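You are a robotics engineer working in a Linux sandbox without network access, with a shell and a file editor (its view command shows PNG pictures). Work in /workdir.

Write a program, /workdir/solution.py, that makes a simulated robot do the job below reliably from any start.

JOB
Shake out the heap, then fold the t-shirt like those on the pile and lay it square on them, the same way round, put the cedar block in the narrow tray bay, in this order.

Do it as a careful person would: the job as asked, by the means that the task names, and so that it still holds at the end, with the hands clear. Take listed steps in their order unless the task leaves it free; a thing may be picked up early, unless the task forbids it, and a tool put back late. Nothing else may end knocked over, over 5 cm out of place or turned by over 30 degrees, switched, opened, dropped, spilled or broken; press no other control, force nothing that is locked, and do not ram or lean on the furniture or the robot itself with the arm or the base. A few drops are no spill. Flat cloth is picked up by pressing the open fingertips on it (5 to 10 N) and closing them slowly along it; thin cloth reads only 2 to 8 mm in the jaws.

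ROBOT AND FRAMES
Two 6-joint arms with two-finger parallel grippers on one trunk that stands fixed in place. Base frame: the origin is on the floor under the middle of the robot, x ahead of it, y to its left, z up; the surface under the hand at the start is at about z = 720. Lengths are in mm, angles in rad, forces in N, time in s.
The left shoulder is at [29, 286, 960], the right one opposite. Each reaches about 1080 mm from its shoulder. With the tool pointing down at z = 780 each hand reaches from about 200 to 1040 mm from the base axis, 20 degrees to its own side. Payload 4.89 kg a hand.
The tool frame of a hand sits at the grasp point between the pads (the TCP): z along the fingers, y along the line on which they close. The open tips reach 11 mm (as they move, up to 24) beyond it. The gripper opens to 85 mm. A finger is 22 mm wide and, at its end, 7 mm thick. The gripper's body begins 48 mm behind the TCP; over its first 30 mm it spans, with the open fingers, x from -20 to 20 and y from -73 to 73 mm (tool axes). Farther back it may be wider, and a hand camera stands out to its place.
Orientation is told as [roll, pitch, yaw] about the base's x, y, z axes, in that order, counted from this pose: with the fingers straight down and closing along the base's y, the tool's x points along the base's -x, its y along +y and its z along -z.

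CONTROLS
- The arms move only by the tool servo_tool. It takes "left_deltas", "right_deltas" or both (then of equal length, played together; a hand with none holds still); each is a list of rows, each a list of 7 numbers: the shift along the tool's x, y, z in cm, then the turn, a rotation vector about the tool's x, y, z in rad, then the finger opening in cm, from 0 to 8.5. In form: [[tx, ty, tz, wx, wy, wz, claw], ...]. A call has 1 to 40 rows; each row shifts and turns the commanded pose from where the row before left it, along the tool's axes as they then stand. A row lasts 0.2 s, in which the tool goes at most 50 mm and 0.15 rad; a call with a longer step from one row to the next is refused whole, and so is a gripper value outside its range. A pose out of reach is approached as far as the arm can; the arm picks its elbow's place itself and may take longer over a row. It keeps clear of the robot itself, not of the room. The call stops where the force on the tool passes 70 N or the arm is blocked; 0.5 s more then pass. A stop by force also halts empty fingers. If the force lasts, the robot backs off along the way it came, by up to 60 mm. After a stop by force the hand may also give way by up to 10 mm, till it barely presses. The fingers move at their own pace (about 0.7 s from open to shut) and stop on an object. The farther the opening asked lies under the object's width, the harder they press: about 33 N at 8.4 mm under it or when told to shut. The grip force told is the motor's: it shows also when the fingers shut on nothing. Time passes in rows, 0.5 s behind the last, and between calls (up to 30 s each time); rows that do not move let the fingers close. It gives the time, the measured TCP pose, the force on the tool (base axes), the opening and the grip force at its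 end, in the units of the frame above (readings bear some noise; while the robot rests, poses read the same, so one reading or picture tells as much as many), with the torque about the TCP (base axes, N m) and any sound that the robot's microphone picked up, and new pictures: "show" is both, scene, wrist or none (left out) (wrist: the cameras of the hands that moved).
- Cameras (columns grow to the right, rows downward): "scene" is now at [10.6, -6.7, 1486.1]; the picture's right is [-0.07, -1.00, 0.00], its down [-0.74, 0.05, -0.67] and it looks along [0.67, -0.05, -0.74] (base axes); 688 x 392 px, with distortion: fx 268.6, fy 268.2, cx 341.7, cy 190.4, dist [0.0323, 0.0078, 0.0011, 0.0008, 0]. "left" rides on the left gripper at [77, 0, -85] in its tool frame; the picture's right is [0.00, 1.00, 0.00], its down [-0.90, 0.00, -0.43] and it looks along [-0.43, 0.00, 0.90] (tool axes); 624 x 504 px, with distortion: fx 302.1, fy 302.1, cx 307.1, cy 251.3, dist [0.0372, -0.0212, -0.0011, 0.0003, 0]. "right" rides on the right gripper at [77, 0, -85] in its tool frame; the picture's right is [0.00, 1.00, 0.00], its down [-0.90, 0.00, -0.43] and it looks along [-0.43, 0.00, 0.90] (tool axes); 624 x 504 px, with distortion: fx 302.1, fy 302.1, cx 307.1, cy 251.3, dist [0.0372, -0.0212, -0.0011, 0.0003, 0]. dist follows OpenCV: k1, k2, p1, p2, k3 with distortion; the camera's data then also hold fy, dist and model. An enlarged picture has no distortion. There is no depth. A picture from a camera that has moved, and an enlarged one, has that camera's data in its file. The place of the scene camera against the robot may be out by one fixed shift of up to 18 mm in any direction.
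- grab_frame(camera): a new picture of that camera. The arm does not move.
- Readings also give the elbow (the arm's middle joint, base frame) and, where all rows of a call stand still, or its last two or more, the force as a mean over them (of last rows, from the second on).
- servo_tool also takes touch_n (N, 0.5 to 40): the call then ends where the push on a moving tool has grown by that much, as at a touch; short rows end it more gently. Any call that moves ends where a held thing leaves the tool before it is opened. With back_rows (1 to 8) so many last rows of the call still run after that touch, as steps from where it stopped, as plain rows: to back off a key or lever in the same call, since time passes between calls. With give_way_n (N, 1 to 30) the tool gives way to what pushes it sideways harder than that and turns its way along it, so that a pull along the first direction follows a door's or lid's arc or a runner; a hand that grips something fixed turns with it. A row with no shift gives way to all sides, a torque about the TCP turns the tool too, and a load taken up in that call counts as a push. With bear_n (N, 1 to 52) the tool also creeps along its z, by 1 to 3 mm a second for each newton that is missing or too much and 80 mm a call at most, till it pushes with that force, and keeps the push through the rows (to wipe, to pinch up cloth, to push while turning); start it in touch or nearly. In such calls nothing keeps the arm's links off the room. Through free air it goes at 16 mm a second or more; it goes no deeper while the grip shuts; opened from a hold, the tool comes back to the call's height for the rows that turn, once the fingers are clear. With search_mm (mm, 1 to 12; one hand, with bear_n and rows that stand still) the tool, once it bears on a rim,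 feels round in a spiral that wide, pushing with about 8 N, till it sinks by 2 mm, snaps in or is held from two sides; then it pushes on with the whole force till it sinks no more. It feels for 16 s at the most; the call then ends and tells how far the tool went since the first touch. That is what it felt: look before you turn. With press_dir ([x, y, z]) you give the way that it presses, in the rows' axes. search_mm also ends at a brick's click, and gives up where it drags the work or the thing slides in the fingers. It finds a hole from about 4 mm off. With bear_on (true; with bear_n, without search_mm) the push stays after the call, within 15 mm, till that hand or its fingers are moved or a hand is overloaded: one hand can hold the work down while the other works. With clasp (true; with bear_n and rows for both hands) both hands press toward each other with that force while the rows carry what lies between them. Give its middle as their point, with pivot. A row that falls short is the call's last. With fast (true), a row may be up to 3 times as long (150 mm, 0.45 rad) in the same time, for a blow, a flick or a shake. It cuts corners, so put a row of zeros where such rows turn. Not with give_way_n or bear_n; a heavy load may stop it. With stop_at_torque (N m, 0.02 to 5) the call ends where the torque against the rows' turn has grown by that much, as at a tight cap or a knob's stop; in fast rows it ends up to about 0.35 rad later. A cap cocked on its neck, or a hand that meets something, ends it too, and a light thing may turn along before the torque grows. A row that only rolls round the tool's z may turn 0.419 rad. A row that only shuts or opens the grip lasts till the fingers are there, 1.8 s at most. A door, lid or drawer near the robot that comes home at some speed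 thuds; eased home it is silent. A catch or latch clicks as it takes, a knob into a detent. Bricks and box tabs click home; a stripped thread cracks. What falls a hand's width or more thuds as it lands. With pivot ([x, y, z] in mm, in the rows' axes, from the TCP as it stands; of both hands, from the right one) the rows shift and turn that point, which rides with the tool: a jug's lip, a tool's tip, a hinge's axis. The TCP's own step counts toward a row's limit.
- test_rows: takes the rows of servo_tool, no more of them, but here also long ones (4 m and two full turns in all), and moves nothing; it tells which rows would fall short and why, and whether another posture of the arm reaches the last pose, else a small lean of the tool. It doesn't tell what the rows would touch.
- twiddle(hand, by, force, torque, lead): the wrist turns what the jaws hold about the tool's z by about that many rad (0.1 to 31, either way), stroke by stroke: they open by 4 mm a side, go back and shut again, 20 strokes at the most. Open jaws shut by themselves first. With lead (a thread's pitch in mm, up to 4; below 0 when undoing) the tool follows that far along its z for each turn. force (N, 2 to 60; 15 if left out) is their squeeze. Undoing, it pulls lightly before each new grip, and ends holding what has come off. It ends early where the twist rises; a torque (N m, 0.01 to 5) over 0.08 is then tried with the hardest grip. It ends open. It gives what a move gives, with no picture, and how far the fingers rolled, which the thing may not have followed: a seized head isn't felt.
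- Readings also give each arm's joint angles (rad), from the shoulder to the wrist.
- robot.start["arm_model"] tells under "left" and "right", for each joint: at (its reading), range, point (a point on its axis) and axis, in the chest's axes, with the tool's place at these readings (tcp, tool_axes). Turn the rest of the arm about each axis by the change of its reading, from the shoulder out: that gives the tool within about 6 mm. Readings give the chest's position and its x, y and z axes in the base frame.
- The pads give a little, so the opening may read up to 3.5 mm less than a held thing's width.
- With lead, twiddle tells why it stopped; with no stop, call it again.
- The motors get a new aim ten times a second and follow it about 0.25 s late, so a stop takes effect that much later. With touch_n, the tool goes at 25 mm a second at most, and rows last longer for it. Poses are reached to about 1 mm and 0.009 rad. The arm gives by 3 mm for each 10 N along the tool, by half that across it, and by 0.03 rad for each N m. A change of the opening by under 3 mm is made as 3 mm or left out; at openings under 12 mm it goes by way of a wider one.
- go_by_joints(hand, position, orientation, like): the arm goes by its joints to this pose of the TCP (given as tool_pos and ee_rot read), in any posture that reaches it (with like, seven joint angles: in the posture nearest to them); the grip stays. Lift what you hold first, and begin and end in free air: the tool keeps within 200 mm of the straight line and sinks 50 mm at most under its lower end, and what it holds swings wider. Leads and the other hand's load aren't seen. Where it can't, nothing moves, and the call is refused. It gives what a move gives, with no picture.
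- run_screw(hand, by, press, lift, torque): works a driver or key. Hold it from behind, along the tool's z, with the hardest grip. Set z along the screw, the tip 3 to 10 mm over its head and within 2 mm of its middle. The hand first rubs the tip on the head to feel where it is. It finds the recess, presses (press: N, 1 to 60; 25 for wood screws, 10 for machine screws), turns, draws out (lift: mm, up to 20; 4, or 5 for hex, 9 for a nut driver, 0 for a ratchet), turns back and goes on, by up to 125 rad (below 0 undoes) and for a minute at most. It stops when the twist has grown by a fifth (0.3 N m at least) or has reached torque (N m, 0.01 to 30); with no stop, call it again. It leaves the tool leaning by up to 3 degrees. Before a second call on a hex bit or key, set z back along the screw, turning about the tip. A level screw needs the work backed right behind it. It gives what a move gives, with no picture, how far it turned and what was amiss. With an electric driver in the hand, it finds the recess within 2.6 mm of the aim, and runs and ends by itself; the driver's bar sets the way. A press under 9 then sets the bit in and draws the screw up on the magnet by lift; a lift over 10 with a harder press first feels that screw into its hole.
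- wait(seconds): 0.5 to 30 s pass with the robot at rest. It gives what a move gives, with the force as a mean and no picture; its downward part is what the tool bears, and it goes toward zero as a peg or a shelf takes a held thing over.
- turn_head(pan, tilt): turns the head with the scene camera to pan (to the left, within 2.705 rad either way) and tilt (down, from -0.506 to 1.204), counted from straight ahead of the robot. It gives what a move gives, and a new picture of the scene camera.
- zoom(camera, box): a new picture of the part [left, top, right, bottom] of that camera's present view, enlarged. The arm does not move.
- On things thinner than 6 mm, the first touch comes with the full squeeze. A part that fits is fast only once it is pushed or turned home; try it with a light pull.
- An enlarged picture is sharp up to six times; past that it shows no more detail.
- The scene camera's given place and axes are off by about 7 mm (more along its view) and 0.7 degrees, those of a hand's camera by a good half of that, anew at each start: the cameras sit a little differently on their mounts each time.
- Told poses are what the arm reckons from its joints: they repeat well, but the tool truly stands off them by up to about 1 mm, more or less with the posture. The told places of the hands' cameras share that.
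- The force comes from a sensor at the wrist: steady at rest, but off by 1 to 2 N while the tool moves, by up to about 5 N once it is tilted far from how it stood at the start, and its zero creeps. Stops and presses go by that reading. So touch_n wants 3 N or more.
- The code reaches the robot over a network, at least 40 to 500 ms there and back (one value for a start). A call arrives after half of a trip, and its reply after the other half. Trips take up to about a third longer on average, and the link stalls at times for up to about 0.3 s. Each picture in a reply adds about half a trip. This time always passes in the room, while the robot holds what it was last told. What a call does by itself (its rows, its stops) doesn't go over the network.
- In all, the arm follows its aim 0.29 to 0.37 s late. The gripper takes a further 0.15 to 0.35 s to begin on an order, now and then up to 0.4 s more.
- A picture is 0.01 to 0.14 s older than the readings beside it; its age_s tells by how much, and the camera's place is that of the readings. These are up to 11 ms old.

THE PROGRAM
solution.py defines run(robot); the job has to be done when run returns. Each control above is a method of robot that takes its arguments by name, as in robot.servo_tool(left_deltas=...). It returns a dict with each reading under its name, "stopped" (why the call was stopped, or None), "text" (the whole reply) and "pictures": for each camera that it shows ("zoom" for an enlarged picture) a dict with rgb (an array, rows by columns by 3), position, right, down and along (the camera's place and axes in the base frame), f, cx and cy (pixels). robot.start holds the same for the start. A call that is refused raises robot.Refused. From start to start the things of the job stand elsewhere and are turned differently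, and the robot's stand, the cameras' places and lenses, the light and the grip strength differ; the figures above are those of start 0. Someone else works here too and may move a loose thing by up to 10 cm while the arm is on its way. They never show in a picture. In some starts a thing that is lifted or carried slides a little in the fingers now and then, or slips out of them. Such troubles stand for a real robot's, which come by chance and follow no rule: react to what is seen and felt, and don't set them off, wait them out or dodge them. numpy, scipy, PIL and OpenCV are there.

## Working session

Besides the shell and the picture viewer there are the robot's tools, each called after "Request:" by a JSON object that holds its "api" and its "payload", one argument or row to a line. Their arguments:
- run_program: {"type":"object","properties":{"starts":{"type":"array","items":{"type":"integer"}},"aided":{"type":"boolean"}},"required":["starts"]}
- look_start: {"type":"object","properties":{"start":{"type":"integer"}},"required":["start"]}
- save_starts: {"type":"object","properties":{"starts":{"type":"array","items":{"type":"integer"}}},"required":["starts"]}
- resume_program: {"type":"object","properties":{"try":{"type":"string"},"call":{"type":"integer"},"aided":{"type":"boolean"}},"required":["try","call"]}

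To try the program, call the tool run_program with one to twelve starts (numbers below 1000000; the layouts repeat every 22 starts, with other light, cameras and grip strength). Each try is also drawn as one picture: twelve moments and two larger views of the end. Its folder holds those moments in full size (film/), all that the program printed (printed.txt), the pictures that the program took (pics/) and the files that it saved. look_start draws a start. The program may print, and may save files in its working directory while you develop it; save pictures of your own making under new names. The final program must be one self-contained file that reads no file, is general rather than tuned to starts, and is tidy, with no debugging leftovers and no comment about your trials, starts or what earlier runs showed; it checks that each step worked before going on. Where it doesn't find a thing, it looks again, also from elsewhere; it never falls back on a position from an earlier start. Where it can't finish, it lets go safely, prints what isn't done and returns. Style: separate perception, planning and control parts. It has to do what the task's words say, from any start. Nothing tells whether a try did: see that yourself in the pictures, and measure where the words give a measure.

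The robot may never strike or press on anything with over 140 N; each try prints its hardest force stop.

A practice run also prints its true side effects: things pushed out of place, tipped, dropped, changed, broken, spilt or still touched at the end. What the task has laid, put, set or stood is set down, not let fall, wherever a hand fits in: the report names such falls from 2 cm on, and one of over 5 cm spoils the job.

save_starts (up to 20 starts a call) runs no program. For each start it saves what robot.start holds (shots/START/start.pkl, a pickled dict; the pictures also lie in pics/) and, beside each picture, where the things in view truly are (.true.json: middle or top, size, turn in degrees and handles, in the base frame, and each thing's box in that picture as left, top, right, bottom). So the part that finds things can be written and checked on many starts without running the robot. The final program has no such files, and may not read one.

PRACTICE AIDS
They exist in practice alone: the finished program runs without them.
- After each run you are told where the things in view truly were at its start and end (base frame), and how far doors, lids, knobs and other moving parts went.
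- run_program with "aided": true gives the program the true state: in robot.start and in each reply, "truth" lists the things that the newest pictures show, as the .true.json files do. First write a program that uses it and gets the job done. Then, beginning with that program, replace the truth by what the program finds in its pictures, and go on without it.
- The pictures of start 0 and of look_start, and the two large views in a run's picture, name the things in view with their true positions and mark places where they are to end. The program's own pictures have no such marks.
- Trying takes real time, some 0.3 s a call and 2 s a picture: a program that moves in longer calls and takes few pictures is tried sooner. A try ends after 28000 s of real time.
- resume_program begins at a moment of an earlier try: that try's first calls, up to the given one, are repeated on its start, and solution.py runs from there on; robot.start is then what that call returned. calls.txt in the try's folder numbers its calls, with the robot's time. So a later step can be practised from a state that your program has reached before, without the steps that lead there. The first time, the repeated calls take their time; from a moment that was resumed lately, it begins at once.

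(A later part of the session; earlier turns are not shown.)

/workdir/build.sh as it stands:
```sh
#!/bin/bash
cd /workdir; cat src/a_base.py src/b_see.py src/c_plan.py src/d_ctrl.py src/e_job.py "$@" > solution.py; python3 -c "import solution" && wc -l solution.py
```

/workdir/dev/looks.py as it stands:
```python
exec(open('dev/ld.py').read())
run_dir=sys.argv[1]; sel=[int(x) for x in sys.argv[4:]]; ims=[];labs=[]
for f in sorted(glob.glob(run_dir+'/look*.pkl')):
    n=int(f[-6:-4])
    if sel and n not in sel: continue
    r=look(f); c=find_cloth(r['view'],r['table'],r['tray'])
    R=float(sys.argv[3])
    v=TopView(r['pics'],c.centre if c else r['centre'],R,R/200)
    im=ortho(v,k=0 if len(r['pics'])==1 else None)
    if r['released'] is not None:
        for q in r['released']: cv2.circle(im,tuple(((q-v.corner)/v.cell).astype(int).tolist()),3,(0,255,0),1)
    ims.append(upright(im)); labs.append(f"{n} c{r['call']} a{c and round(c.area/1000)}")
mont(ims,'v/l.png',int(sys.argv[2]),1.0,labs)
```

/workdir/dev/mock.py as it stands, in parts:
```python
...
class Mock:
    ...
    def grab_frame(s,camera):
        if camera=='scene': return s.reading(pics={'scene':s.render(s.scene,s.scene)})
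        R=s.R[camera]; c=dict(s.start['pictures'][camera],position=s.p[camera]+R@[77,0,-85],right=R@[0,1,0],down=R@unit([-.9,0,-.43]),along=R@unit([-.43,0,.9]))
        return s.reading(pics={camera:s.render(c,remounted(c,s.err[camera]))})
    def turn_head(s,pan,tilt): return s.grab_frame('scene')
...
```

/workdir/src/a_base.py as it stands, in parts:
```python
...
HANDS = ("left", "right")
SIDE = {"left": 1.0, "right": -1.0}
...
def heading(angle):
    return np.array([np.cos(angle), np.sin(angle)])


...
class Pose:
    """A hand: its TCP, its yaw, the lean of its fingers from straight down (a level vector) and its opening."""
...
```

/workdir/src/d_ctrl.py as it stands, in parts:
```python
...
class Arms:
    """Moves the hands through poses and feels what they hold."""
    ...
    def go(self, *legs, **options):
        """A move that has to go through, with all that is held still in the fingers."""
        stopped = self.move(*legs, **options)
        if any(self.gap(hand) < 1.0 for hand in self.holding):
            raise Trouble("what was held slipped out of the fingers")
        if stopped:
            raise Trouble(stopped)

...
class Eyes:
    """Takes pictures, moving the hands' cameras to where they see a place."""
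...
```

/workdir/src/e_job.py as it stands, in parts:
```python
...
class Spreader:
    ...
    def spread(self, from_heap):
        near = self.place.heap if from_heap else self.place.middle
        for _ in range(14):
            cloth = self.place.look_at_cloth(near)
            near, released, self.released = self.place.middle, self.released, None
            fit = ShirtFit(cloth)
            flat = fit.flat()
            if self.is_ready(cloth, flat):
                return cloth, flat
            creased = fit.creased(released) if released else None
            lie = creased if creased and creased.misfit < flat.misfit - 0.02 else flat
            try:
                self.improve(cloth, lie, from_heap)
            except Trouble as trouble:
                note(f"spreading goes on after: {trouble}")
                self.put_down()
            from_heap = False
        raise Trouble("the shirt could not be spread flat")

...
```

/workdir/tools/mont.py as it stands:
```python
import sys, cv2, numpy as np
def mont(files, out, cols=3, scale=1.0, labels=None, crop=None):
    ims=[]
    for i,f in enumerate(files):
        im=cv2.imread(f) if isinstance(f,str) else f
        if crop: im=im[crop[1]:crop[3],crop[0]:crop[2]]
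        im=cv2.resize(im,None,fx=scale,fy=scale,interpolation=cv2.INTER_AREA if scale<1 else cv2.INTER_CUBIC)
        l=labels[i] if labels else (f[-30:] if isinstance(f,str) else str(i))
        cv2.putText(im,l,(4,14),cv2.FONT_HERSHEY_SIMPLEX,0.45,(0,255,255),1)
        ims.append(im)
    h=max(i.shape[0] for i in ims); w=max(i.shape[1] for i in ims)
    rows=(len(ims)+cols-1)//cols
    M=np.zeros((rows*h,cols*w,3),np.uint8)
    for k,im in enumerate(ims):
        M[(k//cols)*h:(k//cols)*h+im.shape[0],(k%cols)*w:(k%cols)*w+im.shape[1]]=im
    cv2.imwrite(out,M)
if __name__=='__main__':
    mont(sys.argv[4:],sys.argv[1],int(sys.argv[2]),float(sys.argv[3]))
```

```bash
cd /workdir; for s in 0 7; do echo == $s; cut -c1-130 runs/010_start$s/log.txt | sed 's/ r[0-9]*$//; s/spreading goes on after/!!/' | tr '\n' '|' | sed 's/|  look/\n look/g; s/|  */|/g'; echo; done
```

```text
== 0
variant 2|> __init__ c0 t0|cal {'left': [-1.1, -0.6, 4.7, 3.6, 1.4, -0.8], 'right': [4.0, 0.6, 1.5, -0.4, 0.1, -2.4]} mat [686.  49.] 396 366 work [976.  2|pile [ 724. -374.] -20 234 209 bay [ 568. -316.] [566.0, -317.0, 724.0] [724.0, -376.0, 755.0] block [540. 277.] [540.0, 277.0, 
 look1 c15 area 28  open 0.17 top 127|flat 14.126 [504. -96.] 34 print False|> take_heap c15 t26|> trail c18 t34|> take_tail c21 t45
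 look2 c23 area 24  open 0.22 top 172|pinch {'l': (4.0, [685.0, -83.0], 0.0)}|> trail c29 t60|> take_tail c32 t71
 look3 c34 area 76 cut open 0.38 top 166|pinch {'r': (2.4, [679.0, -130.0], 0.0)}|> lay_pair c37 t82|span 569
 look4 c47 area 112  open 0.63 top 27|flat 1.224 [649. 175.] 322 print False|> take_tip c47 t102|pinch {'r': (3.2, [925.0, -219.0], 0.0)}|> trail c52 t115|> take_tail c55 t126
 look5 c57 area 58  open 0.34 top 178|pinch {'l': (4.4, [723.0, 187.0], 0.0)}|> lay_pair c60 t136|span 570
 look6 c70 area 115  open 0.64 top 24|flat 1.168 [650. 161.] 321 print False|> take_tip c70 t159|pinch {'r': (4.0, [928.0, -248.0], 0.0)}|> trail c75 t172|> take_tail c78 t183
 look7 c80 area 72  open 0.41 top 181|pinch {'l': (4.0, [691.0, 193.0], 0.0)}|> lay_pair c83 t193|span 569
 look8 c93 area 117  open 0.65 top 27|flat 1.099 [653. 169.] 321 print False|> take_tip c93 t216|pinch {'r': (3.2, [927.0, -237.0], 0.0)}|> trail c98 t230|> take_tail c101 t240
 look9 c103 area 55  open 0.31 top 181|pinch {'l': (4.0, [793.0, 173.0], 0.0)}|> lay_pair c106 t251|span 570
 look10 c116 area 119  open 0.66 top 33|flat 1.026 [660. 169.] 318 print False|> take_tip c116 t274|pinch {'r': (2.8, [917.0, -257.0], 0.0)}|> trail c121 t287|> take_tail c124 t298
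 look11 c126 area 56  open 0.31 top 185|pinch {'l': (4.8, [832.0, 153.0], 0.0)}|> lay_pair c129 t311|span 570
 look12 c139 area 124  open 0.69 top 27|flat 0.970 [ 815. -173.] 96 print False|> take_tip c139 t335|pinch {'r': (3.6, [921.0, -232.0], 0.0)}|> trail c144 t348|> take_tail c147 t360
 look13 c149 area 61  open 0.34 top 179|pinch {'l': (3.6, [778.0, 172.0], 0.0)}|> lay_pair c152 t371|span 569
 look14 c162 area 116  open 0.64 top 29|flat 1.104 [660. 176.] 317 print False|> take_tip c162 t395|pinch {'r': (2.8, [918.0, -255.0], 0.0)}|> trail c167 t407|> take_tail c170 t419
 look15 c172 area 65  open 0.37 top 183|pinch {'l': (3.6, [722.0, 185.0], 0.0)}|> lay_pair c175 t429|span 570
 look16 c185 area 120  open 0.67 top 26|flat 1.016 [654. 167.] 318 print False|> take_tip c185 t452|pinch {'r': (3.6, [915.0, -252.0], 0.0)}|> trail c190 t465|> take_tail c193 t476
 look17 c195 area 62  open 0.35 top 179|pinch {'l': (4.4, [781.0, 173.0], 0.0)}|> lay_pair c198 t487|span 570
 look18 c208 area 119  open 0.66 top 26|flat 1.017 [654. 169.] 318 print False|> take_tip c208 t510|pinch {'r': (3.2, [915.0, -256.0], 0.0)}|> trail c213 t524|> take_tail c216 t535
 look19 c218 area 63  open 0.35 top 182|pinch {'l': (7.2, [844.0, 155.0], 0.0)}|> lay_pair c222 t550|span 569
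 look20 c232 area 125  open 0.70 top 26|flat 0.952 [ 789. -189.] 90 print False|> take_tip c232 t573|pinch {'r': (3.2, [911.0, -252.0], 0.0)}|> trail c237 t586|> take_tail c240 t597
 look21 c242 area 62  open 0.35 top 179|pinch {'l': (5.6, [846.0, 153.0], 0.0)}|> lay_pair c246 t612|span 569
 look22 c256 area 127  open 0.71 top 28|flat 0.907 [ 808. -188.] 94 print False|> take_tip c256 t635|pinch {'r': (3.6, [917.0, -246.0], 0.0)}|> trail c261 t648|> take_tail c264 t659
 look23 c266 area 59  open 0.33 top 182|pinch {'l': (4.0, [815.0, 154.0], 0.0)}|> lay_pair c270 t671|span 569
 look24 c280 area 125  open 0.69 top 27|flat 0.921 [ 800. -194.] 92 print False|> take_tip c280 t695|pinch {'r': (3.6, [914.0, -257.0], 0.0)}|> trail c284 t708|> take_tail c287 t720
 look25 c289 area 59  open 0.33 top 181|pinch {'l': (3.2, [781.0, 168.0], 0.0)}|> lay_pair c292 t731|span 569
 look26 c302 area 118  open 0.65 top 26|flat 1.084 [657. 174.] 321 print False|> take_tip c302 t754|pinch {'r': (4.4, [930.0, -230.0], 0.0)}|> trail c307 t767|> take_tail c310 t778
 look27 c312 area 60  open 0.33 top 178|pinch {'l': (3.6, [826.0, 156.0], 0.0)}|> lay_pair c316 t790|span 569
 look28 c326 area 119  open 0.66 top 26|flat 1.049 [647. 173.] 322 print False|> take_tip c326 t814|pinch {'l': (4.0, [914.0, 318.0], 0.0)}|> trail c331 t827|> take_tail c334 t838
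 look29 c336 area 80 cut open 0.38 top 179|pinch {'r': (4.0, [819.0, -107.0], 0.0)}|> lay_pair c339 t851|span 569|not done: the shirt could not be spread flat|end c346 t869|
== 7
variant 0|> __init__ c0 t0|cal {'left': [2.4, 2.7, -9.6, -3.7, 2.2, -0.9], 'right': [-0.9, 2.5, 7.2, -2.4, -1.9, -2.7]} mat [685.  48.] 398 368 work [975. |pile [ 705. -495.] -2 233 208 bay [ 540. -489.] [537.0, -489.0, 724.0] [706.0, -494.0, 755.0] block [538. 309.] [538.0, 309.0, 7
 look1 c15 area 26  open 0.17 top 127|flat 14.731 [ 993. -407.] 120 print False|> take_heap c15 t28|> trail c18 t36|> take_tail c21 t47
 look2 c23 area 34 cut open 0.16 top 180|pinch {'l': (4.4, [712.0, -96.0], 0.0)}|> trail c29 t62|> take_tail c32 t73
 look3 c34 area 58 cut open 0.29 top 166|pinch {'r': (4.0, [772.0, -71.0], 0.0)}|> lay_pair c37 t83|span 569
 look4 c47 area 93  open 0.53 top 29|flat 2.040 [690. 198.] 311 print False|> take_tip c47 t104|pinch {'r': (2.8, [906.0, -247.0], 0.0)}|> trail c51 t115|> take_tail c54 t126
 look5 c56 area 78 cut open 0.37 top 174|pinch {'l': (4.0, [708.0, 204.0], 0.0)}|> lay_pair c59 t136|span 569
 look6 c69 area 111  open 0.63 top 26|flat 1.286 [644. 198.] 322 print False|> take_tip c69 t160|pinch {'r': (3.6, [921.0, -210.0], 0.0)}|> trail c74 t172|> take_tail c77 t183
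 look7 c79 area 72 cut open 0.35 top 176|pinch {'l': (3.2, [711.0, 210.0], 0.0)}|> lay_pair c82 t194|span 570
 look8 c92 area 114  open 0.64 top 27|flat 1.174 [660. 209.] 317 print False|> take_tip c92 t217|pinch {'r': (3.2, [919.0, -224.0], 0.0)}|> trail c97 t230|> take_tail c100 t240
 look9 c102 area 81 cut open 0.39 top 173|pinch {'l': (3.2, [781.0, 144.0], 0.0)}|> lay_pair c105 t253|span 524
 look10 c115 area 104  open 0.61 top 28|flat 1.428 [923. 278.] 245 print False|creased 0.380 [249.   3.] 34|> take_tip c115 t276|pinch {'r': (3.2, [903.0, -212.0], 0.0)}|> trail c120 t287|> take_tail c123 t298
 look11 c125 area 82 cut open 0.39 top 179|pinch {'l': (6.0, [754.0, 144.0], 0.0)}|> lay_pair c128 t309|span 530
 look12 c138 area 98  open 0.56 top 40|flat 1.685 [948. 250.] 245 print False|creased 0.140 [208. -26.] 63|> take_pair c138 t330|pinch {'l': (6.8, [662.0, -76.0], 0.0), 'r': (4.0, [903.0, -217.0], 0.0)}|> lay_by_hem c142 t339|span 313|print toward False|> change_hands c148 t349
 look13 c154 area 79  open 0.45 top 61|pinch {'l': (4.4, [584.0, -58.0], 0.0), 'r': (4.4, [876.0, -56.0], 0.0)}|span 321|> lay_toward_robot c163 t382
 look14 c169 area 144  open 0.79 top 37|flat 0.301 [939.  68.] 180 print False|creased 0.238 [437.  12.] -1|> take_pair c169 t398|pinch {'l': (2.8, [497.0, 218.0], 0.0), 'r': (7.6, [495.0, -86.0], 0.0)}|> lay_by_hem c172 t406|span 342|print toward True|> lay_toward_robot c178 t416
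 look15 c184 area 158  open 0.86 top 33|flat 0.160 [977.  48.] 179 print False|creased 0.157 [486. -16.] -13|> take_pair c184 t428|pinch {'l': (3.6, [523.0, 218.0], 0.0), 'r': (4.0, [522.0, -100.0], 0.0)}|> lay_by_hem c187 t436|span 338|print toward True|> lay_toward_robot c193 t446
 look16 c199 area 159  open 0.87 top 31|flat 0.156 [972.  46.] 179 print False|creased 0.158 [470.  -0.] -1|> take_pair c199 t458|pinch {'l': (2.8, [519.0, 217.0], 0.0), 'r': (3.6, [512.0, -101.0], 0.0)}|> lay_by_hem c202 t466|span 337|print toward True|> lay_toward_robot c208 t476
 look17 c214 area 158  open 0.87 top 30|flat 0.151 [974.  48.] 180 print False|creased 0.149 [458.   5.] 1|> take_pair c214 t487|pinch {'l': (3.2, [514.0, 202.0], 0.0), 'r': (3.6, [526.0, -107.0], 0.0)}|> lay_by_hem c217 t495|span 330|print toward True|> lay_toward_robot c223 t505
 look18 c229 area 162  open 0.88 top 27|flat 0.135 [971.  41.] 178 print False|creased 0.134 [471.  -0.] 1|> take_pair c229 t517|pinch {'l': (3.2, [516.0, 220.0], 0.0), 'r': (3.2, [509.0, -101.0], 0.0)}|> lay_by_hem c232 t525|span 343|print toward True|> lay_toward_robot c238 t534
 look19 c244 area 163  open 0.89 top 27|flat 0.120 [974.  48.] 179 print False|creased 0.122 [471.  11.] -6|> take_pair c244 t546|pinch {'l': (3.2, [521.0, 223.0], 0.0), 'r': (3.2, [514.0, -99.0], 0.0)}|> lay_by_hem c247 t554|span 343|print toward True|> lay_toward_robot c253 t564
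 look20 c259 area 163  open 0.89 top 27|flat 0.124 [974.  47.] 178 print False|creased 0.125 [501. -19.] -18|> take_pair c259 t576|pinch {'l': (3.2, [523.0, 222.0], 0.0), 'r': (3.2, [517.0, -99.0], 0.0)}|> lay_by_hem c262 t584|span 341|print toward True|> lay_toward_robot c268 t594
 look21 c274 area 162  open 0.89 top 27|flat 0.126 [975.  55.] 181 print False|creased 0.125 [471.  11.] 1|> take_pair c274 t606|pinch {'l': (3.2, [517.0, 203.0], 0.0), 'r': (3.2, [523.0, -109.0], 0.0)}|> lay_by_hem c277 t614|span 332|print toward True|> lay_toward_robot c283 t623|not done: the shirt could not be spread flat|end c286 t632|
```

```bash
cd /workdir; python3 dev/looks.py runs/010_start0 4 400 2 3 4 5 6 20 28 29; cp v/l.png v/l0.png; python3 dev/looks.py runs/010_start7 4 400 4 9 10 12 13 14 15 21; cut -c1-130 runs/010_start19/log.txt | sed 's/ r[0-9]*$//; s/spreading goes on after/!!/' | grep -E 'span|!!|creased' | tr '\n' '|'
```

```text
  span 513|  creased 0.258 [292.  52.] 37|  span 570|  span 568|  span 570|  span 569|  span 569|  span 569|  span 568|  span 568|  span 568|  span 570|  span 569|  span 570|  span 569|
```

View /workdir/v/l0.png

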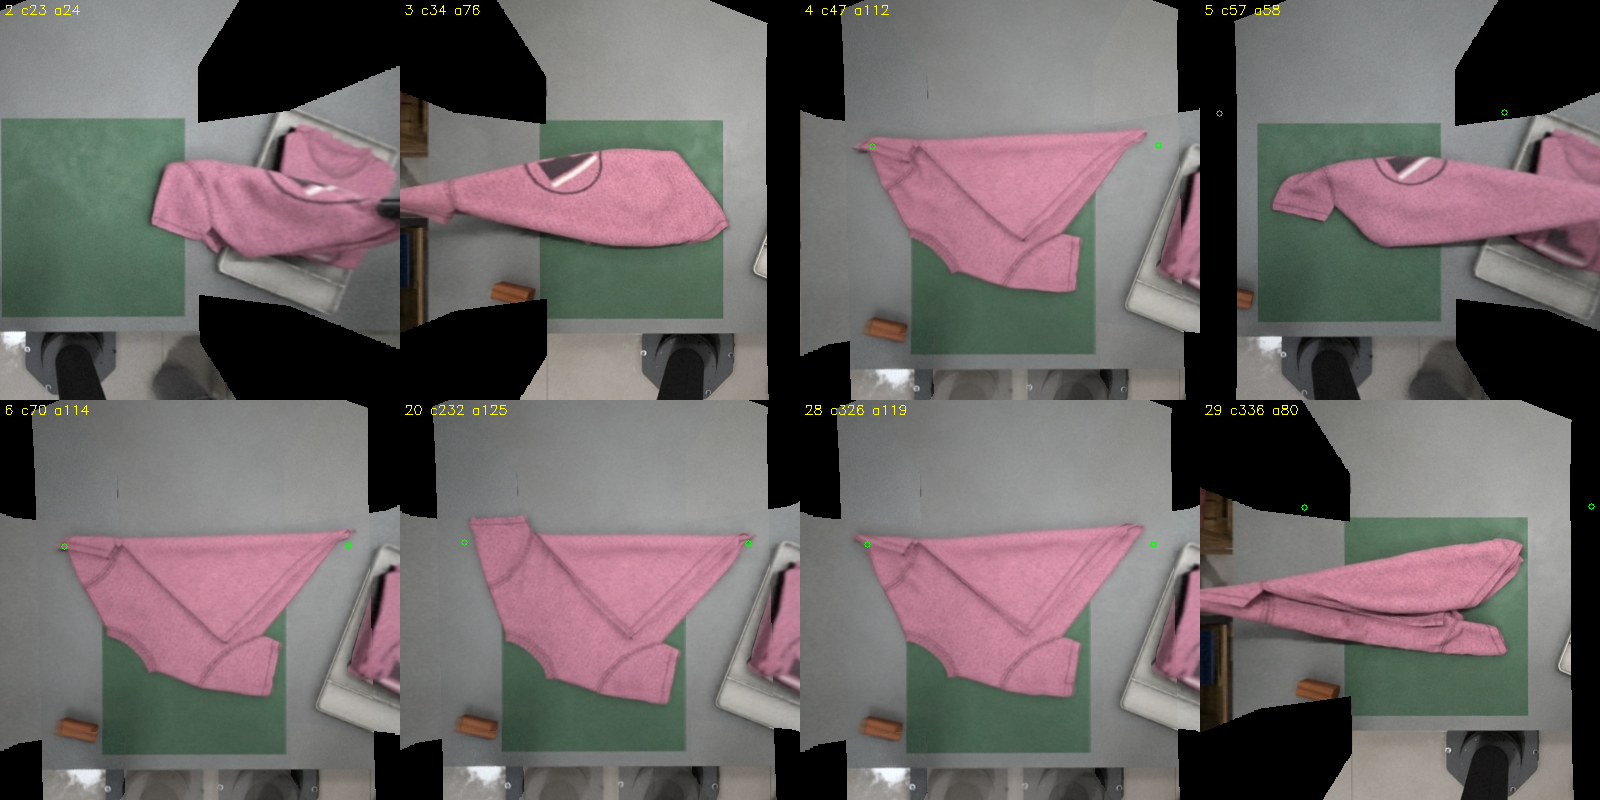

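View /workdir/v/l.png

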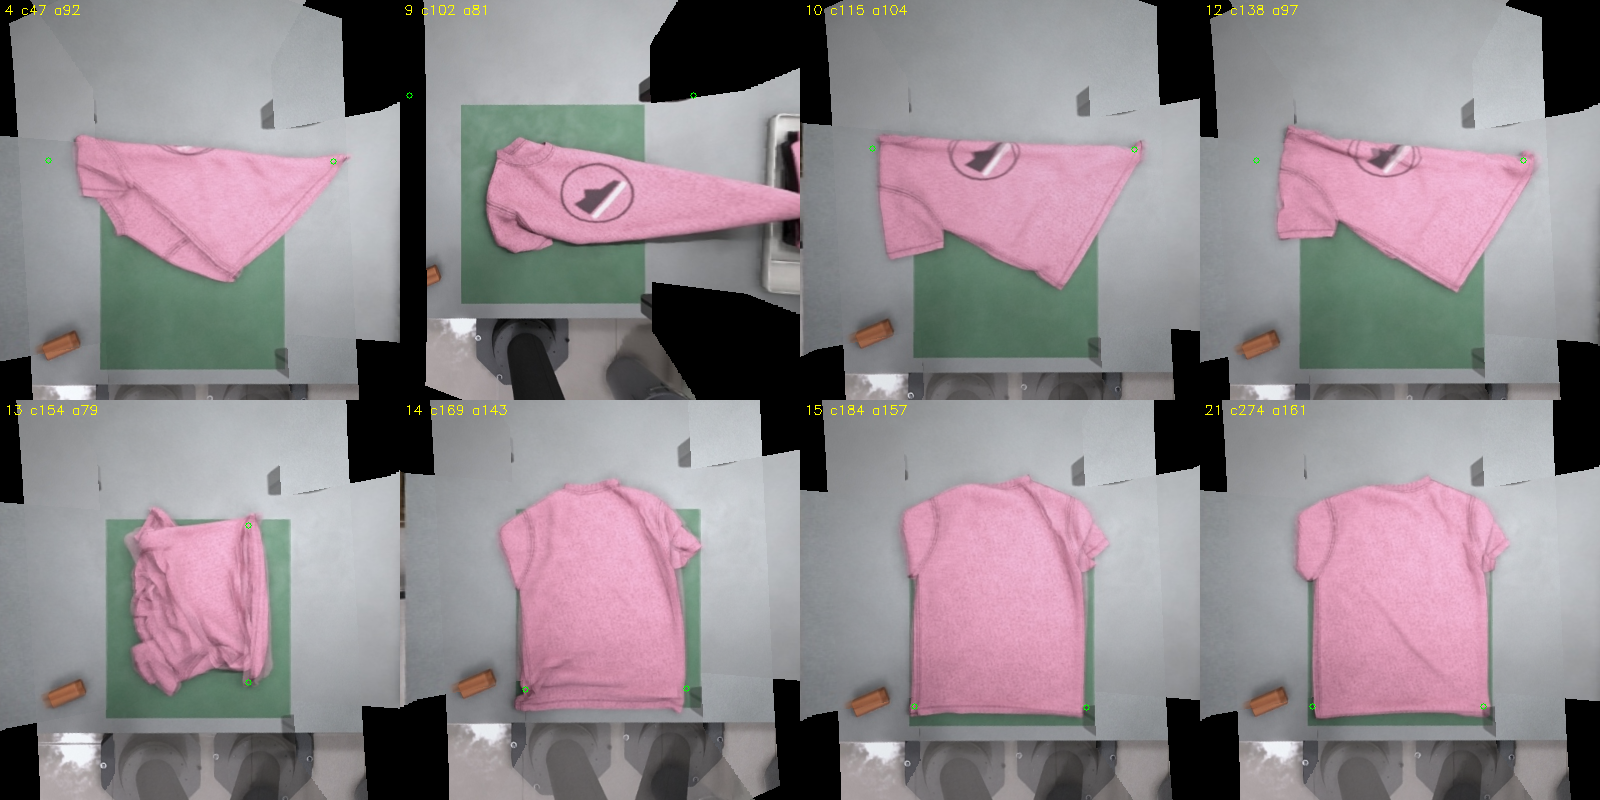

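```bash
cd /workdir; head -48 runs/010_start4/log.txt | cut -c1-110 | sed 's/ r[0-9]*$//; s/spreading goes on after/!!/' | tr '\n' '|' | sed 's/|  look/\n look/g; s/|  */|/g'; echo; sed -n '8,30p' runs/010_start4/moves.txt | cut -c1-170;  python3 dev/looks.py runs/010_start4 4 400 1 2 3 4 5 7 9 11
```

```text
variant 1|> __init__ c0 t0|cal {'left': [1.5, 3.6, 4.8, 0.4, 3.9, -3.2], 'right': [-3.3, -1.7, 0.9, -2.4, 1.2, 0.3]} mat [663.  24.] 39|pile [1071. -330.] 36 235 209 bay [ 935. -422.] [934.0, -423.0, 724.0] [1072.0, -327.0, 755.0] block [393.  
 look1 c15 area 28  open 0.17 top 128|flat 13.682 [890.  56.] 190 print False|> take_heap c15 t22|> trail c18 t28|> take_tail c21 t39
 look2 c23 area 35 cut open 0.16 top 177|pinch {'l': (4.8, [721.0, -73.0], 0.0)}|> trail c29 t52|> take_tail c32 t62
 look3 c34 area 63 cut open 0.31 top 172|pinch {'r': (5.1, [671.0, 14.0], 0.0)}|> lay_pair c37 t71|!!: stopped in row 12 (left hand): the arm was blocked (forearm on something outside); th|> put_down c38 t75
 look4 c47 area 45  open 0.27 top 76|flat 7.219 [916. 262.] 227 print False|> take_heap c47 t91|> trail c50 t98|> take_tail c53 t107
 look5 c55 area 54 cut open 0.24 top 158|pinch {'r': (3.7, [763.0, 135.0], 0.0)}|> trail c61 t120|> take_tail c64 t130
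 look6 c66 area 85 cut open 0.42 top 169|pinch {'l': (4.8, [603.0, 252.0], 0.0)}|> lay_pair c69 t139|!!: stopped in row 12 (left hand): the arm was blocked; the commanded pose is now the mea|> put_down c70 t142
 look7 c79 area 41  open 0.25 top 78|flat 8.204 [829. 307.] 250 print False|> take_heap c79 t158|> trail c86 t171|> take_tail c89 t180
 look8 c91 area 41 cut open 0.20 top 165|pinch {'r': (4.8, [687.0, 176.0], 0.0)}|> trail c97 t193|> take_tail c100 t203
 look9 c102 area 74 cut open 0.34 top 167|pinch {'l': (4.4, [695.0, 257.0], 0.0)}|> lay_pair c105 t214|!!: stopped in row 12 (left hand): the arm was blocked (hand on something outside); the c|> put_down c106 t218
 look10 c115 area 46  open 0.27 top 65|flat 6.830 [ 755. -117.] 97 print False|
18 t28.4 n1 R[656, 17, 805] F[0.5, 0.2, 1.1] o4.8 g22 
19 t32.5 n17 L[471, 310, 1050] F[0.0, 0.5, 0.3] o85.3 g0 R[693, 262, 1274] F[0.3, 0.1, -1.5] o4.8 g22 
20 t35.1 n8 R[693, 262, 1273] F[0.7, 0.2, -0.9] o4.8 g22 
21 t38.6 n14 R[694, -238, 896] F[-0.1, 0.2, 0.0] o4.8 g22 
22 t41.7 n12 L[693, 158, 1104] F[-0.1, 0.7, 0.5] o85.3 g0 
24 t44.4 n9 L[721, -72, 813] F[-0.2, 0.6, 1.0] o36.4 g0 
25 t46.1 n5 L[722, -74, 745] F[-0.6, 0.1, 5.7] o36.7 g0 
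26 t47.6 n1 L[722, -74, 746] F[-2.2, 2.2, 11.9] o4.8 g22 
27 t48.9 n3 L[721, -74, 860] F[-0.1, -0.1, -0.6] o4.8 g22 
28 t50.7 n1 R[695, -238, 896] F[0.2, 0.0, 0.1] o59.8 g0 
29 t51.8 n2 R[695, -250, 973] F[0.8, -0.8, -0.2] o59.8 g0 
30 t55.9 n16 L[692, -60, 1275] F[0.1, -0.1, -0.6] o4.4 g22 R[469, -309, 1051] F[0.0, 0.6, -0.2] o84.7 g0 
31 t58.4 n8 L[692, -59, 1275] F[0.2, -0.3, -0.3] o4.4 g22 
32 t61.9 n14 L[695, 441, 895] F[0.2, 0.0, 0.4] o4.4 g22 
33 t65.2 n12 R[693, 45, 1106] F[0.2, -0.4, 0.8] o84.7 g0 
35 t67.6 n7 R[672, 14, 813] F[0.1, 0.1, 0.1] o36.4 g0 
36 t69.2 n5 R[671, 14, 745] F[-1.2, -0.4, 5.2] o36.7 g0 
37 t71.0 n1 R[672, 14, 746] F[1.3, -1.2, 10.2] o5.1 g10 
38 t75.2 n12 L[628, 313, 1192] F[-0.3, 0.4, 0.6] o4.4 g22 R[634, -110, 1201] F[-0.1, 0.2, -0.1] o4.1 g22 stopped in row 12 (left hand): the arm was blocked (forearm on so
39 t76.5 n1 R[634, -110, 1201] F[-0.2, -0.1, 0.4] o25.8 g0 
40 t77.5 n2 R[633, -110, 1236] F[0.2, -0.1, 0.5] o25.8 g0 
41 t80.3 n10 R[470, -310, 1051] F[0.1, -0.2, 0.8] o85.3 g0 
42 t84.8 n19 L[734, 252, 790] F[0.0, 0.1, 0.0] o4.4 g22 
```

View /workdir/v/l.png

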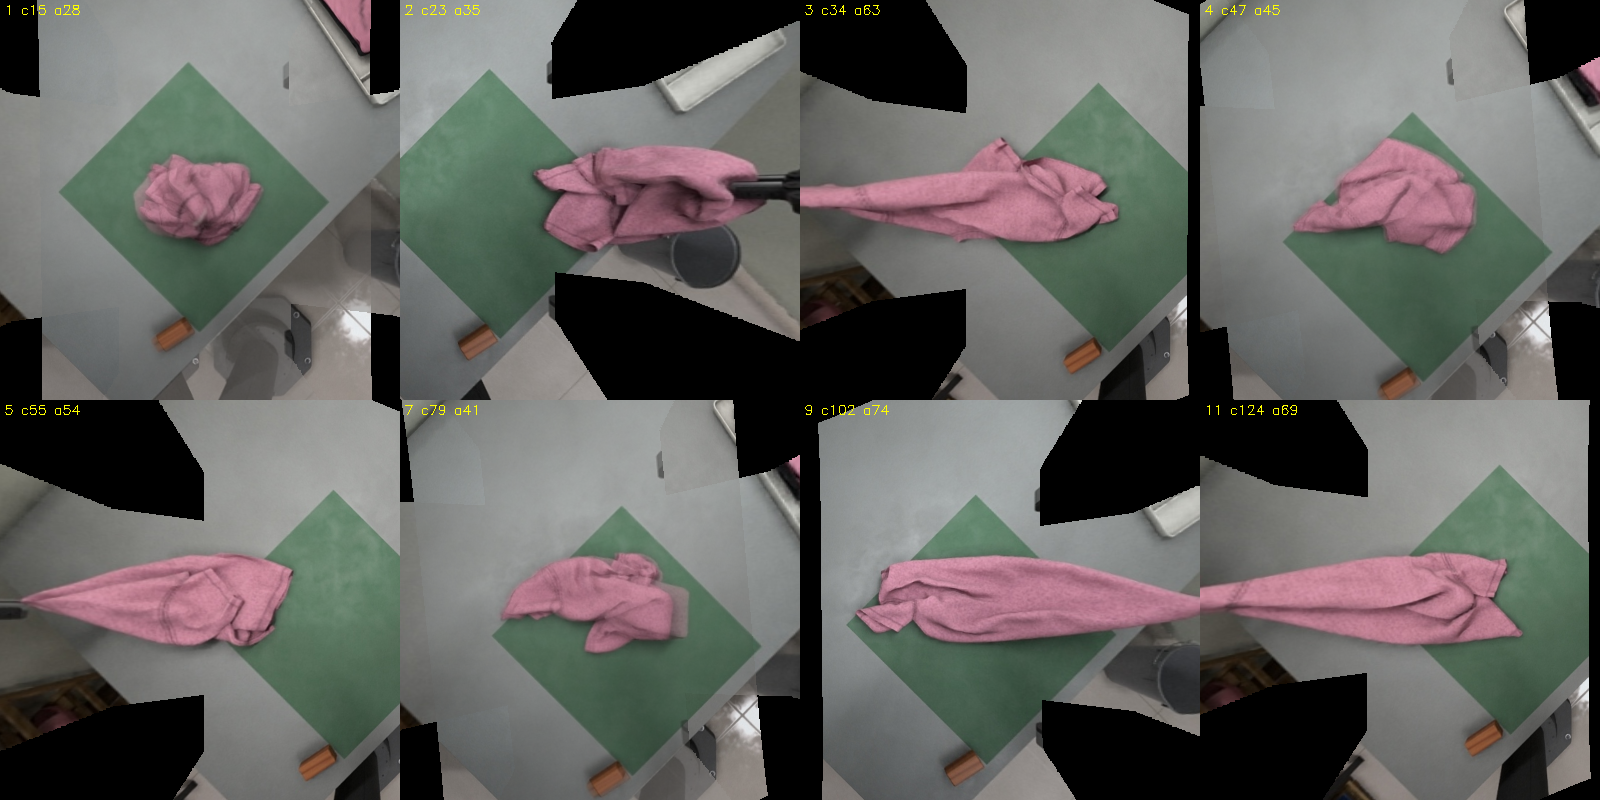

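```bash
cd /workdir; grep -h -i 'stopped in' runs/010_start*/moves.txt | grep -v -i 'touch\|grown' | cut -c1-260; ls runs/010_start4/film; python3 tools/mont.py v/p.png 3 0.8 $(ls runs/010_start4/film/* | head -6)
```

```text
39 t85.2 n6 L[714, 321, 1198] F[0.3, -2.3, 0.3] o3.7 g38 R[716, -199, 1204] F[0.0, 2.2, 0.4] o4.0 g11 stopped in row 5 (right hand): the force on the tool changed by as much as was asked; the 
38 t75.2 n12 L[628, 313, 1192] F[-0.3, 0.4, 0.6] o4.4 g22 R[634, -110, 1201] F[-0.1, 0.2, -0.1] o4.1 g22 stopped in row 12 (left hand): the arm was blocked (forearm on something outside); the com
70 t142.5 n12 L[631, 345, 1190] F[0.0, 0.0, -0.3] o4.1 g22 R[635, -149, 1198] F[0.3, -0.1, 0.4] o3.7 g21 stopped in row 12 (left hand): the arm was blocked; the commanded pose is now the measured
106 t217.6 n12 L[635, 345, 1190] F[0.4, 0.3, 0.2] o4.1 g22 R[634, -150, 1196] F[0.6, 0.2, 0.8] o4.1 g22 stopped in row 12 (left hand): the arm was blocked (hand on something outside); the comman
129 t268.3 n12 L[634, 327, 1190] F[0.2, 0.4, 0.3] o4.1 g22 R[630, -113, 1188] F[-0.1, -0.6, 0.5] o4.1 g21 stopped in row 12 (left hand): the force on the tool passed its limit at 70 N (the reading
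152 t318.6 n7 L[630, 323, 1202] F[-0.5, 0.1, -1.3] o4.8 g23 R[634, -123, 1199] F[0.3, -0.2, -0.3] o4.8 g22 stopped in row 3 (left hand): the arm was blocked (forearm on something outside); the comm
165 t347.5 n3 L[766, 272, 1217] F[0.2, -2.9, -0.1] o3.7 g22 R[766, -66, 1218] F[-0.4, 2.0, -0.6] o4.4 g22 stopped in row 2 (left hand): the force on the tool changed by as much as was asked; the c
107 t259.5 n6 L[645, 319, 1199] F[0.6, -3.0, -1.1] o3.2 g20 R[648, -213, 1206] F[0.5, 2.6, -0.5] o2.8 g43 stopped in row 6 (left hand): the force on the tool changed by as much as was asked; the c
130 t315.5 n6 L[646, 322, 1200] F[-0.2, -2.8, -1.0] o6.0 g5 R[646, -215, 1205] F[0.3, 3.3, -0.8] o3.2 g43 stopped in row 6 (right hand): the force on the tool changed by as much as was asked; the 
144 t345.4 n5 L[781, 215, 1214] F[2.2, -3.4, -0.6] o3.6 g43 R[778, -105, 1220] F[0.6, 3.0, -0.5] o3.6 g43 stopped in row 4 (right hand): the force on the tool changed by as much as was asked; the 
159 t378.4 n4 L[779, 217, 1218] F[2.6, -4.2, 0.4] o4.4 g43 R[776, -111, 1221] F[0.4, 3.2, -0.3] o4.4 g43 stopped in row 3 (right hand): the force on the tool changed by as much as was asked; the 
174 t412.3 n4 L[780, 226, 1213] F[2.8, -4.7, 0.4] o2.4 g42 R[775, -122, 1219] F[0.7, 2.9, -0.1] o3.6 g38 stopped in row 4 (right hand): the force on the tool changed by as much as was asked; the 
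189 t442.0 n3 L[776, 224, 1218] F[2.3, -3.4, 0.1] o3.2 g43 R[776, -121, 1218] F[1.0, 2.3, -0.3] o3.2 g43 stopped in row 3 (right hand): the force on the tool changed by as much as was asked; the 
204 t471.8 n3 L[778, 224, 1219] F[3.1, -3.5, 0.3] o2.8 g43 R[778, -120, 1216] F[0.7, 2.4, -0.2] o3.2 g42 stopped in row 3 (left hand): the force on the tool changed by as much as was asked; the c
219 t501.0 n3 L[777, 222, 1217] F[2.6, -4.1, 0.3] o3.2 g43 R[779, -116, 1218] F[0.4, 3.2, -0.3] o3.2 g43 stopped in row 3 (left hand): the force on the tool changed by as much as was asked; the c
234 t530.6 n3 L[777, 227, 1218] F[2.1, -3.4, 0.2] o3.2 g44 R[776, -122, 1219] F[0.8, 3.2, -0.2] o3.2 g43 stopped in row 3 (left hand): the force on the tool changed by as much as was asked; the c
249 t560.1 n3 L[778, 230, 1217] F[2.3, -3.9, -0.4] o3.2 g43 R[776, -120, 1218] F[0.6, 2.8, -0.4] o3.2 g43 stopped in row 3 (right hand): the force on the tool changed by as much as was asked; the 
264 t590.0 n3 L[776, 228, 1218] F[2.4, -3.4, 0.2] o3.2 g43 R[778, -121, 1217] F[0.4, 2.7, -0.2] o3.2 g42 stopped in row 3 (left hand): the force on the tool changed by as much as was asked; the c
279 t619.6 n3 L[776, 222, 1218] F[2.4, -3.3, 0.8] o3.2 g43 R[777, -117, 1217] F[0.7, 2.9, -0.3] o3.2 g43 stopped in row 3 (left hand): the force on the tool changed by as much as was asked; the c
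00_0s.png
01_22s.png
02_48s.png
03_68s.png
04_95s.png
05_124s.png
06_162s.png
07_203s.png
08_255s.png
09_300s.png
10_372s.png
11_455s.png
```

View /workdir/v/p.png

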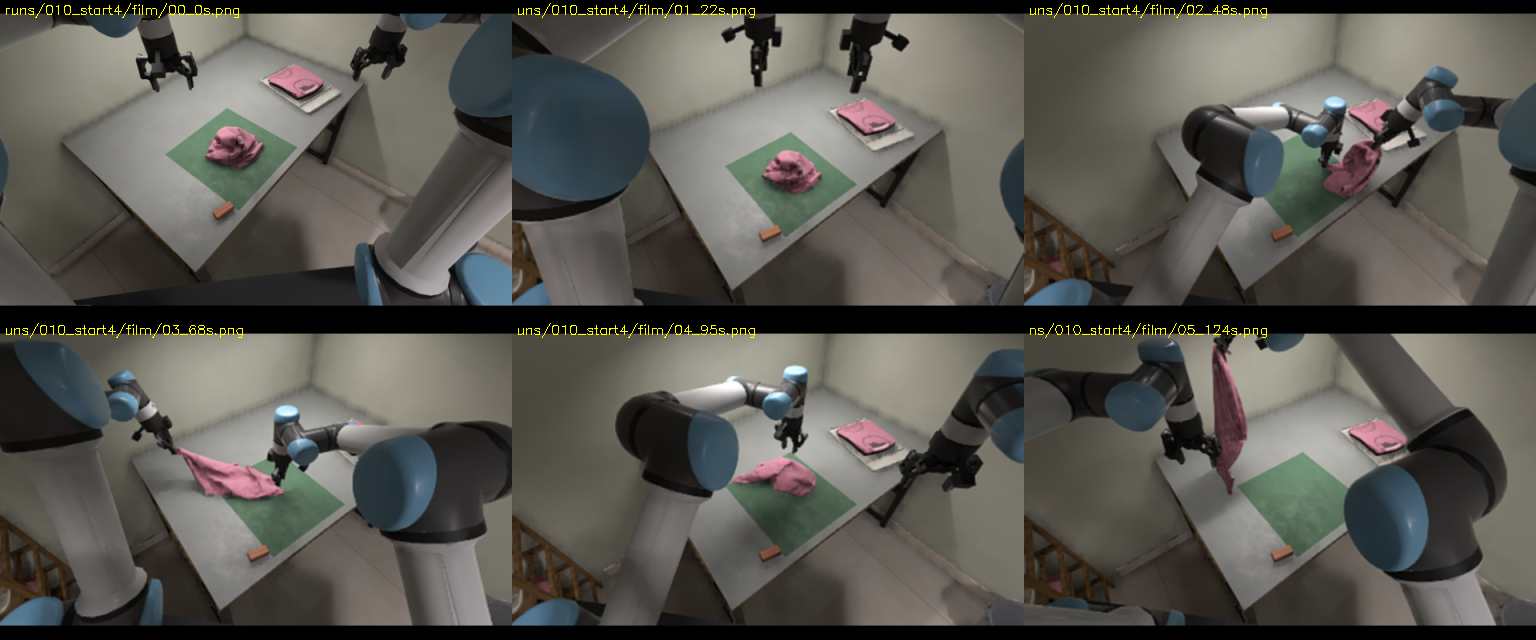

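```bash
cd /workdir; sed -n '36,42p' runs/010_start4/calls.txt | cut -c1-900; head -c 1500 runs/010_start4/printed.txt; sed -n '/^15[0-6] /p' runs/010_start4/moves.txt | cut -c1-300; ls runs/010_start4/pics | grep scene; python3 tools/mont.py v/p.png 2 1.1 runs/010_start4/pics/*scene.png runs/010_start4/film/0[6-9]*
```

```text
36 69.2 s servo_tool
37 71.0 s servo_tool
38 75.2 s servo_tool
39 76.5 s servo_tool
40 77.5 s servo_tool
41 80.3 s servo_tool
42 84.8 s servo_tool
150 t312.5 n1 R[707, 34, 746] F[-0.2, -1.9, 12.4] o5.4 g10 
151 t316.4 n12 L[633, 306, 1205] F[-0.2, -0.4, 0.3] o4.8 g22 R[634, -100, 1200] F[-0.3, -0.7, -0.1] o4.8 g21 
152 t318.6 n7 L[630, 323, 1202] F[-0.5, 0.1, -1.3] o4.8 g23 R[634, -123, 1199] F[0.3, -0.2, -0.3] o4.8 g22 stopped in row 3 (left hand): the arm was blocked (forearm on something outside); the comm
153 t320.3 n1 L[630, 318, 1202] F[-0.1, 0.3, 0.2] o4.8 g22 R[633, -119, 1199] F[0.0, -0.7, -0.3] o4.8 g22 
154 t322.7 n8 L[630, 318, 1202] F[-0.1, 0.1, 0.4] o4.8 g21 R[632, -120, 1200] F[-0.1, -0.4, -0.3] o4.8 g22 
155 t327.4 n16 L[893, 321, 757] F[-0.3, 0.1, 1.0] o4.8 g22 R[893, -116, 757] F[0.0, -0.6, 0.5] o4.8 g22 
156 t329.8 n1 L[893, 321, 757] F[-0.1, 0.2, 1.0] o25.8 g0 R[893, -116, 755] F[0.1, -0.9, 0.4] o25.5 g0 
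000_scene.json
000_scene.png
014_scene.json
014_scene.png
203_scene.json
203_scene.png
```

View /workdir/v/p.png

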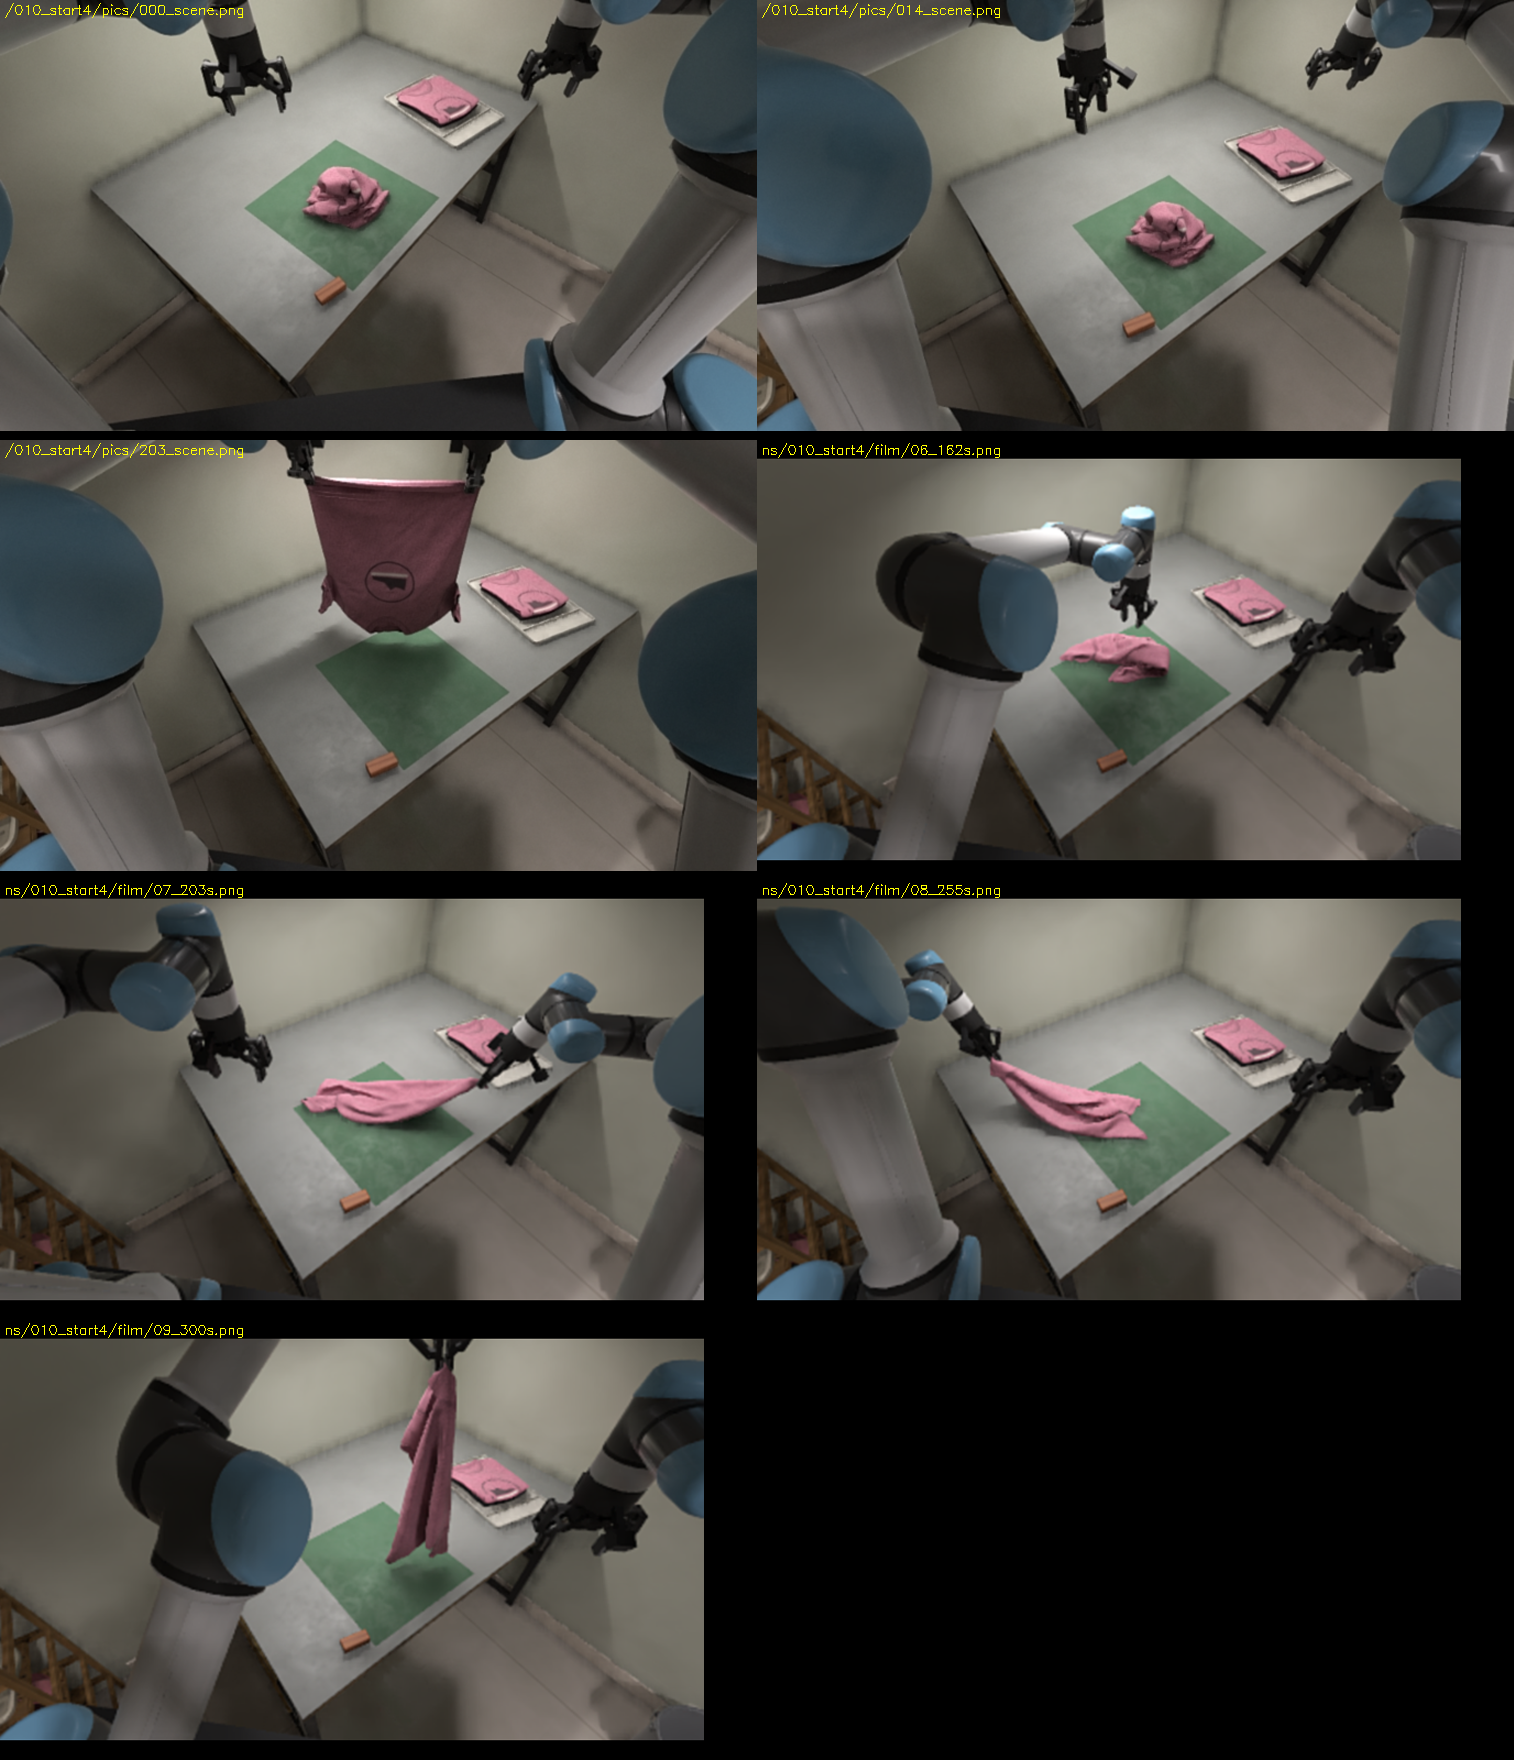

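```bash
cd /workdir; cat > dev/x_up.py <<'EOF'
def _experiment(robot):
    arms=Arms(robot); eyes=Eyes(robot,arms)
    arms.go({h:Pose(np.array([420.,330*SIDE[h],900.]),opening=85.) for h in HANDS})
    for pan in (0.6,0.0,-0.6): eyes.turn_head(pan,0.05)
    for pan in (0.5,-0.5):
        for lean in (1.5,):
            arms.go({h:Pose(np.array([520.,250*SIDE[h],1000.]),0.0,heading(pan*0.6)*1.45,opening=85.) for h in HANDS})
            for h in HANDS: robot.grab_frame(camera=h)
EOF
./build.sh dev/debug.py dev/x_up.py
```

```text
1389 solution.py
```

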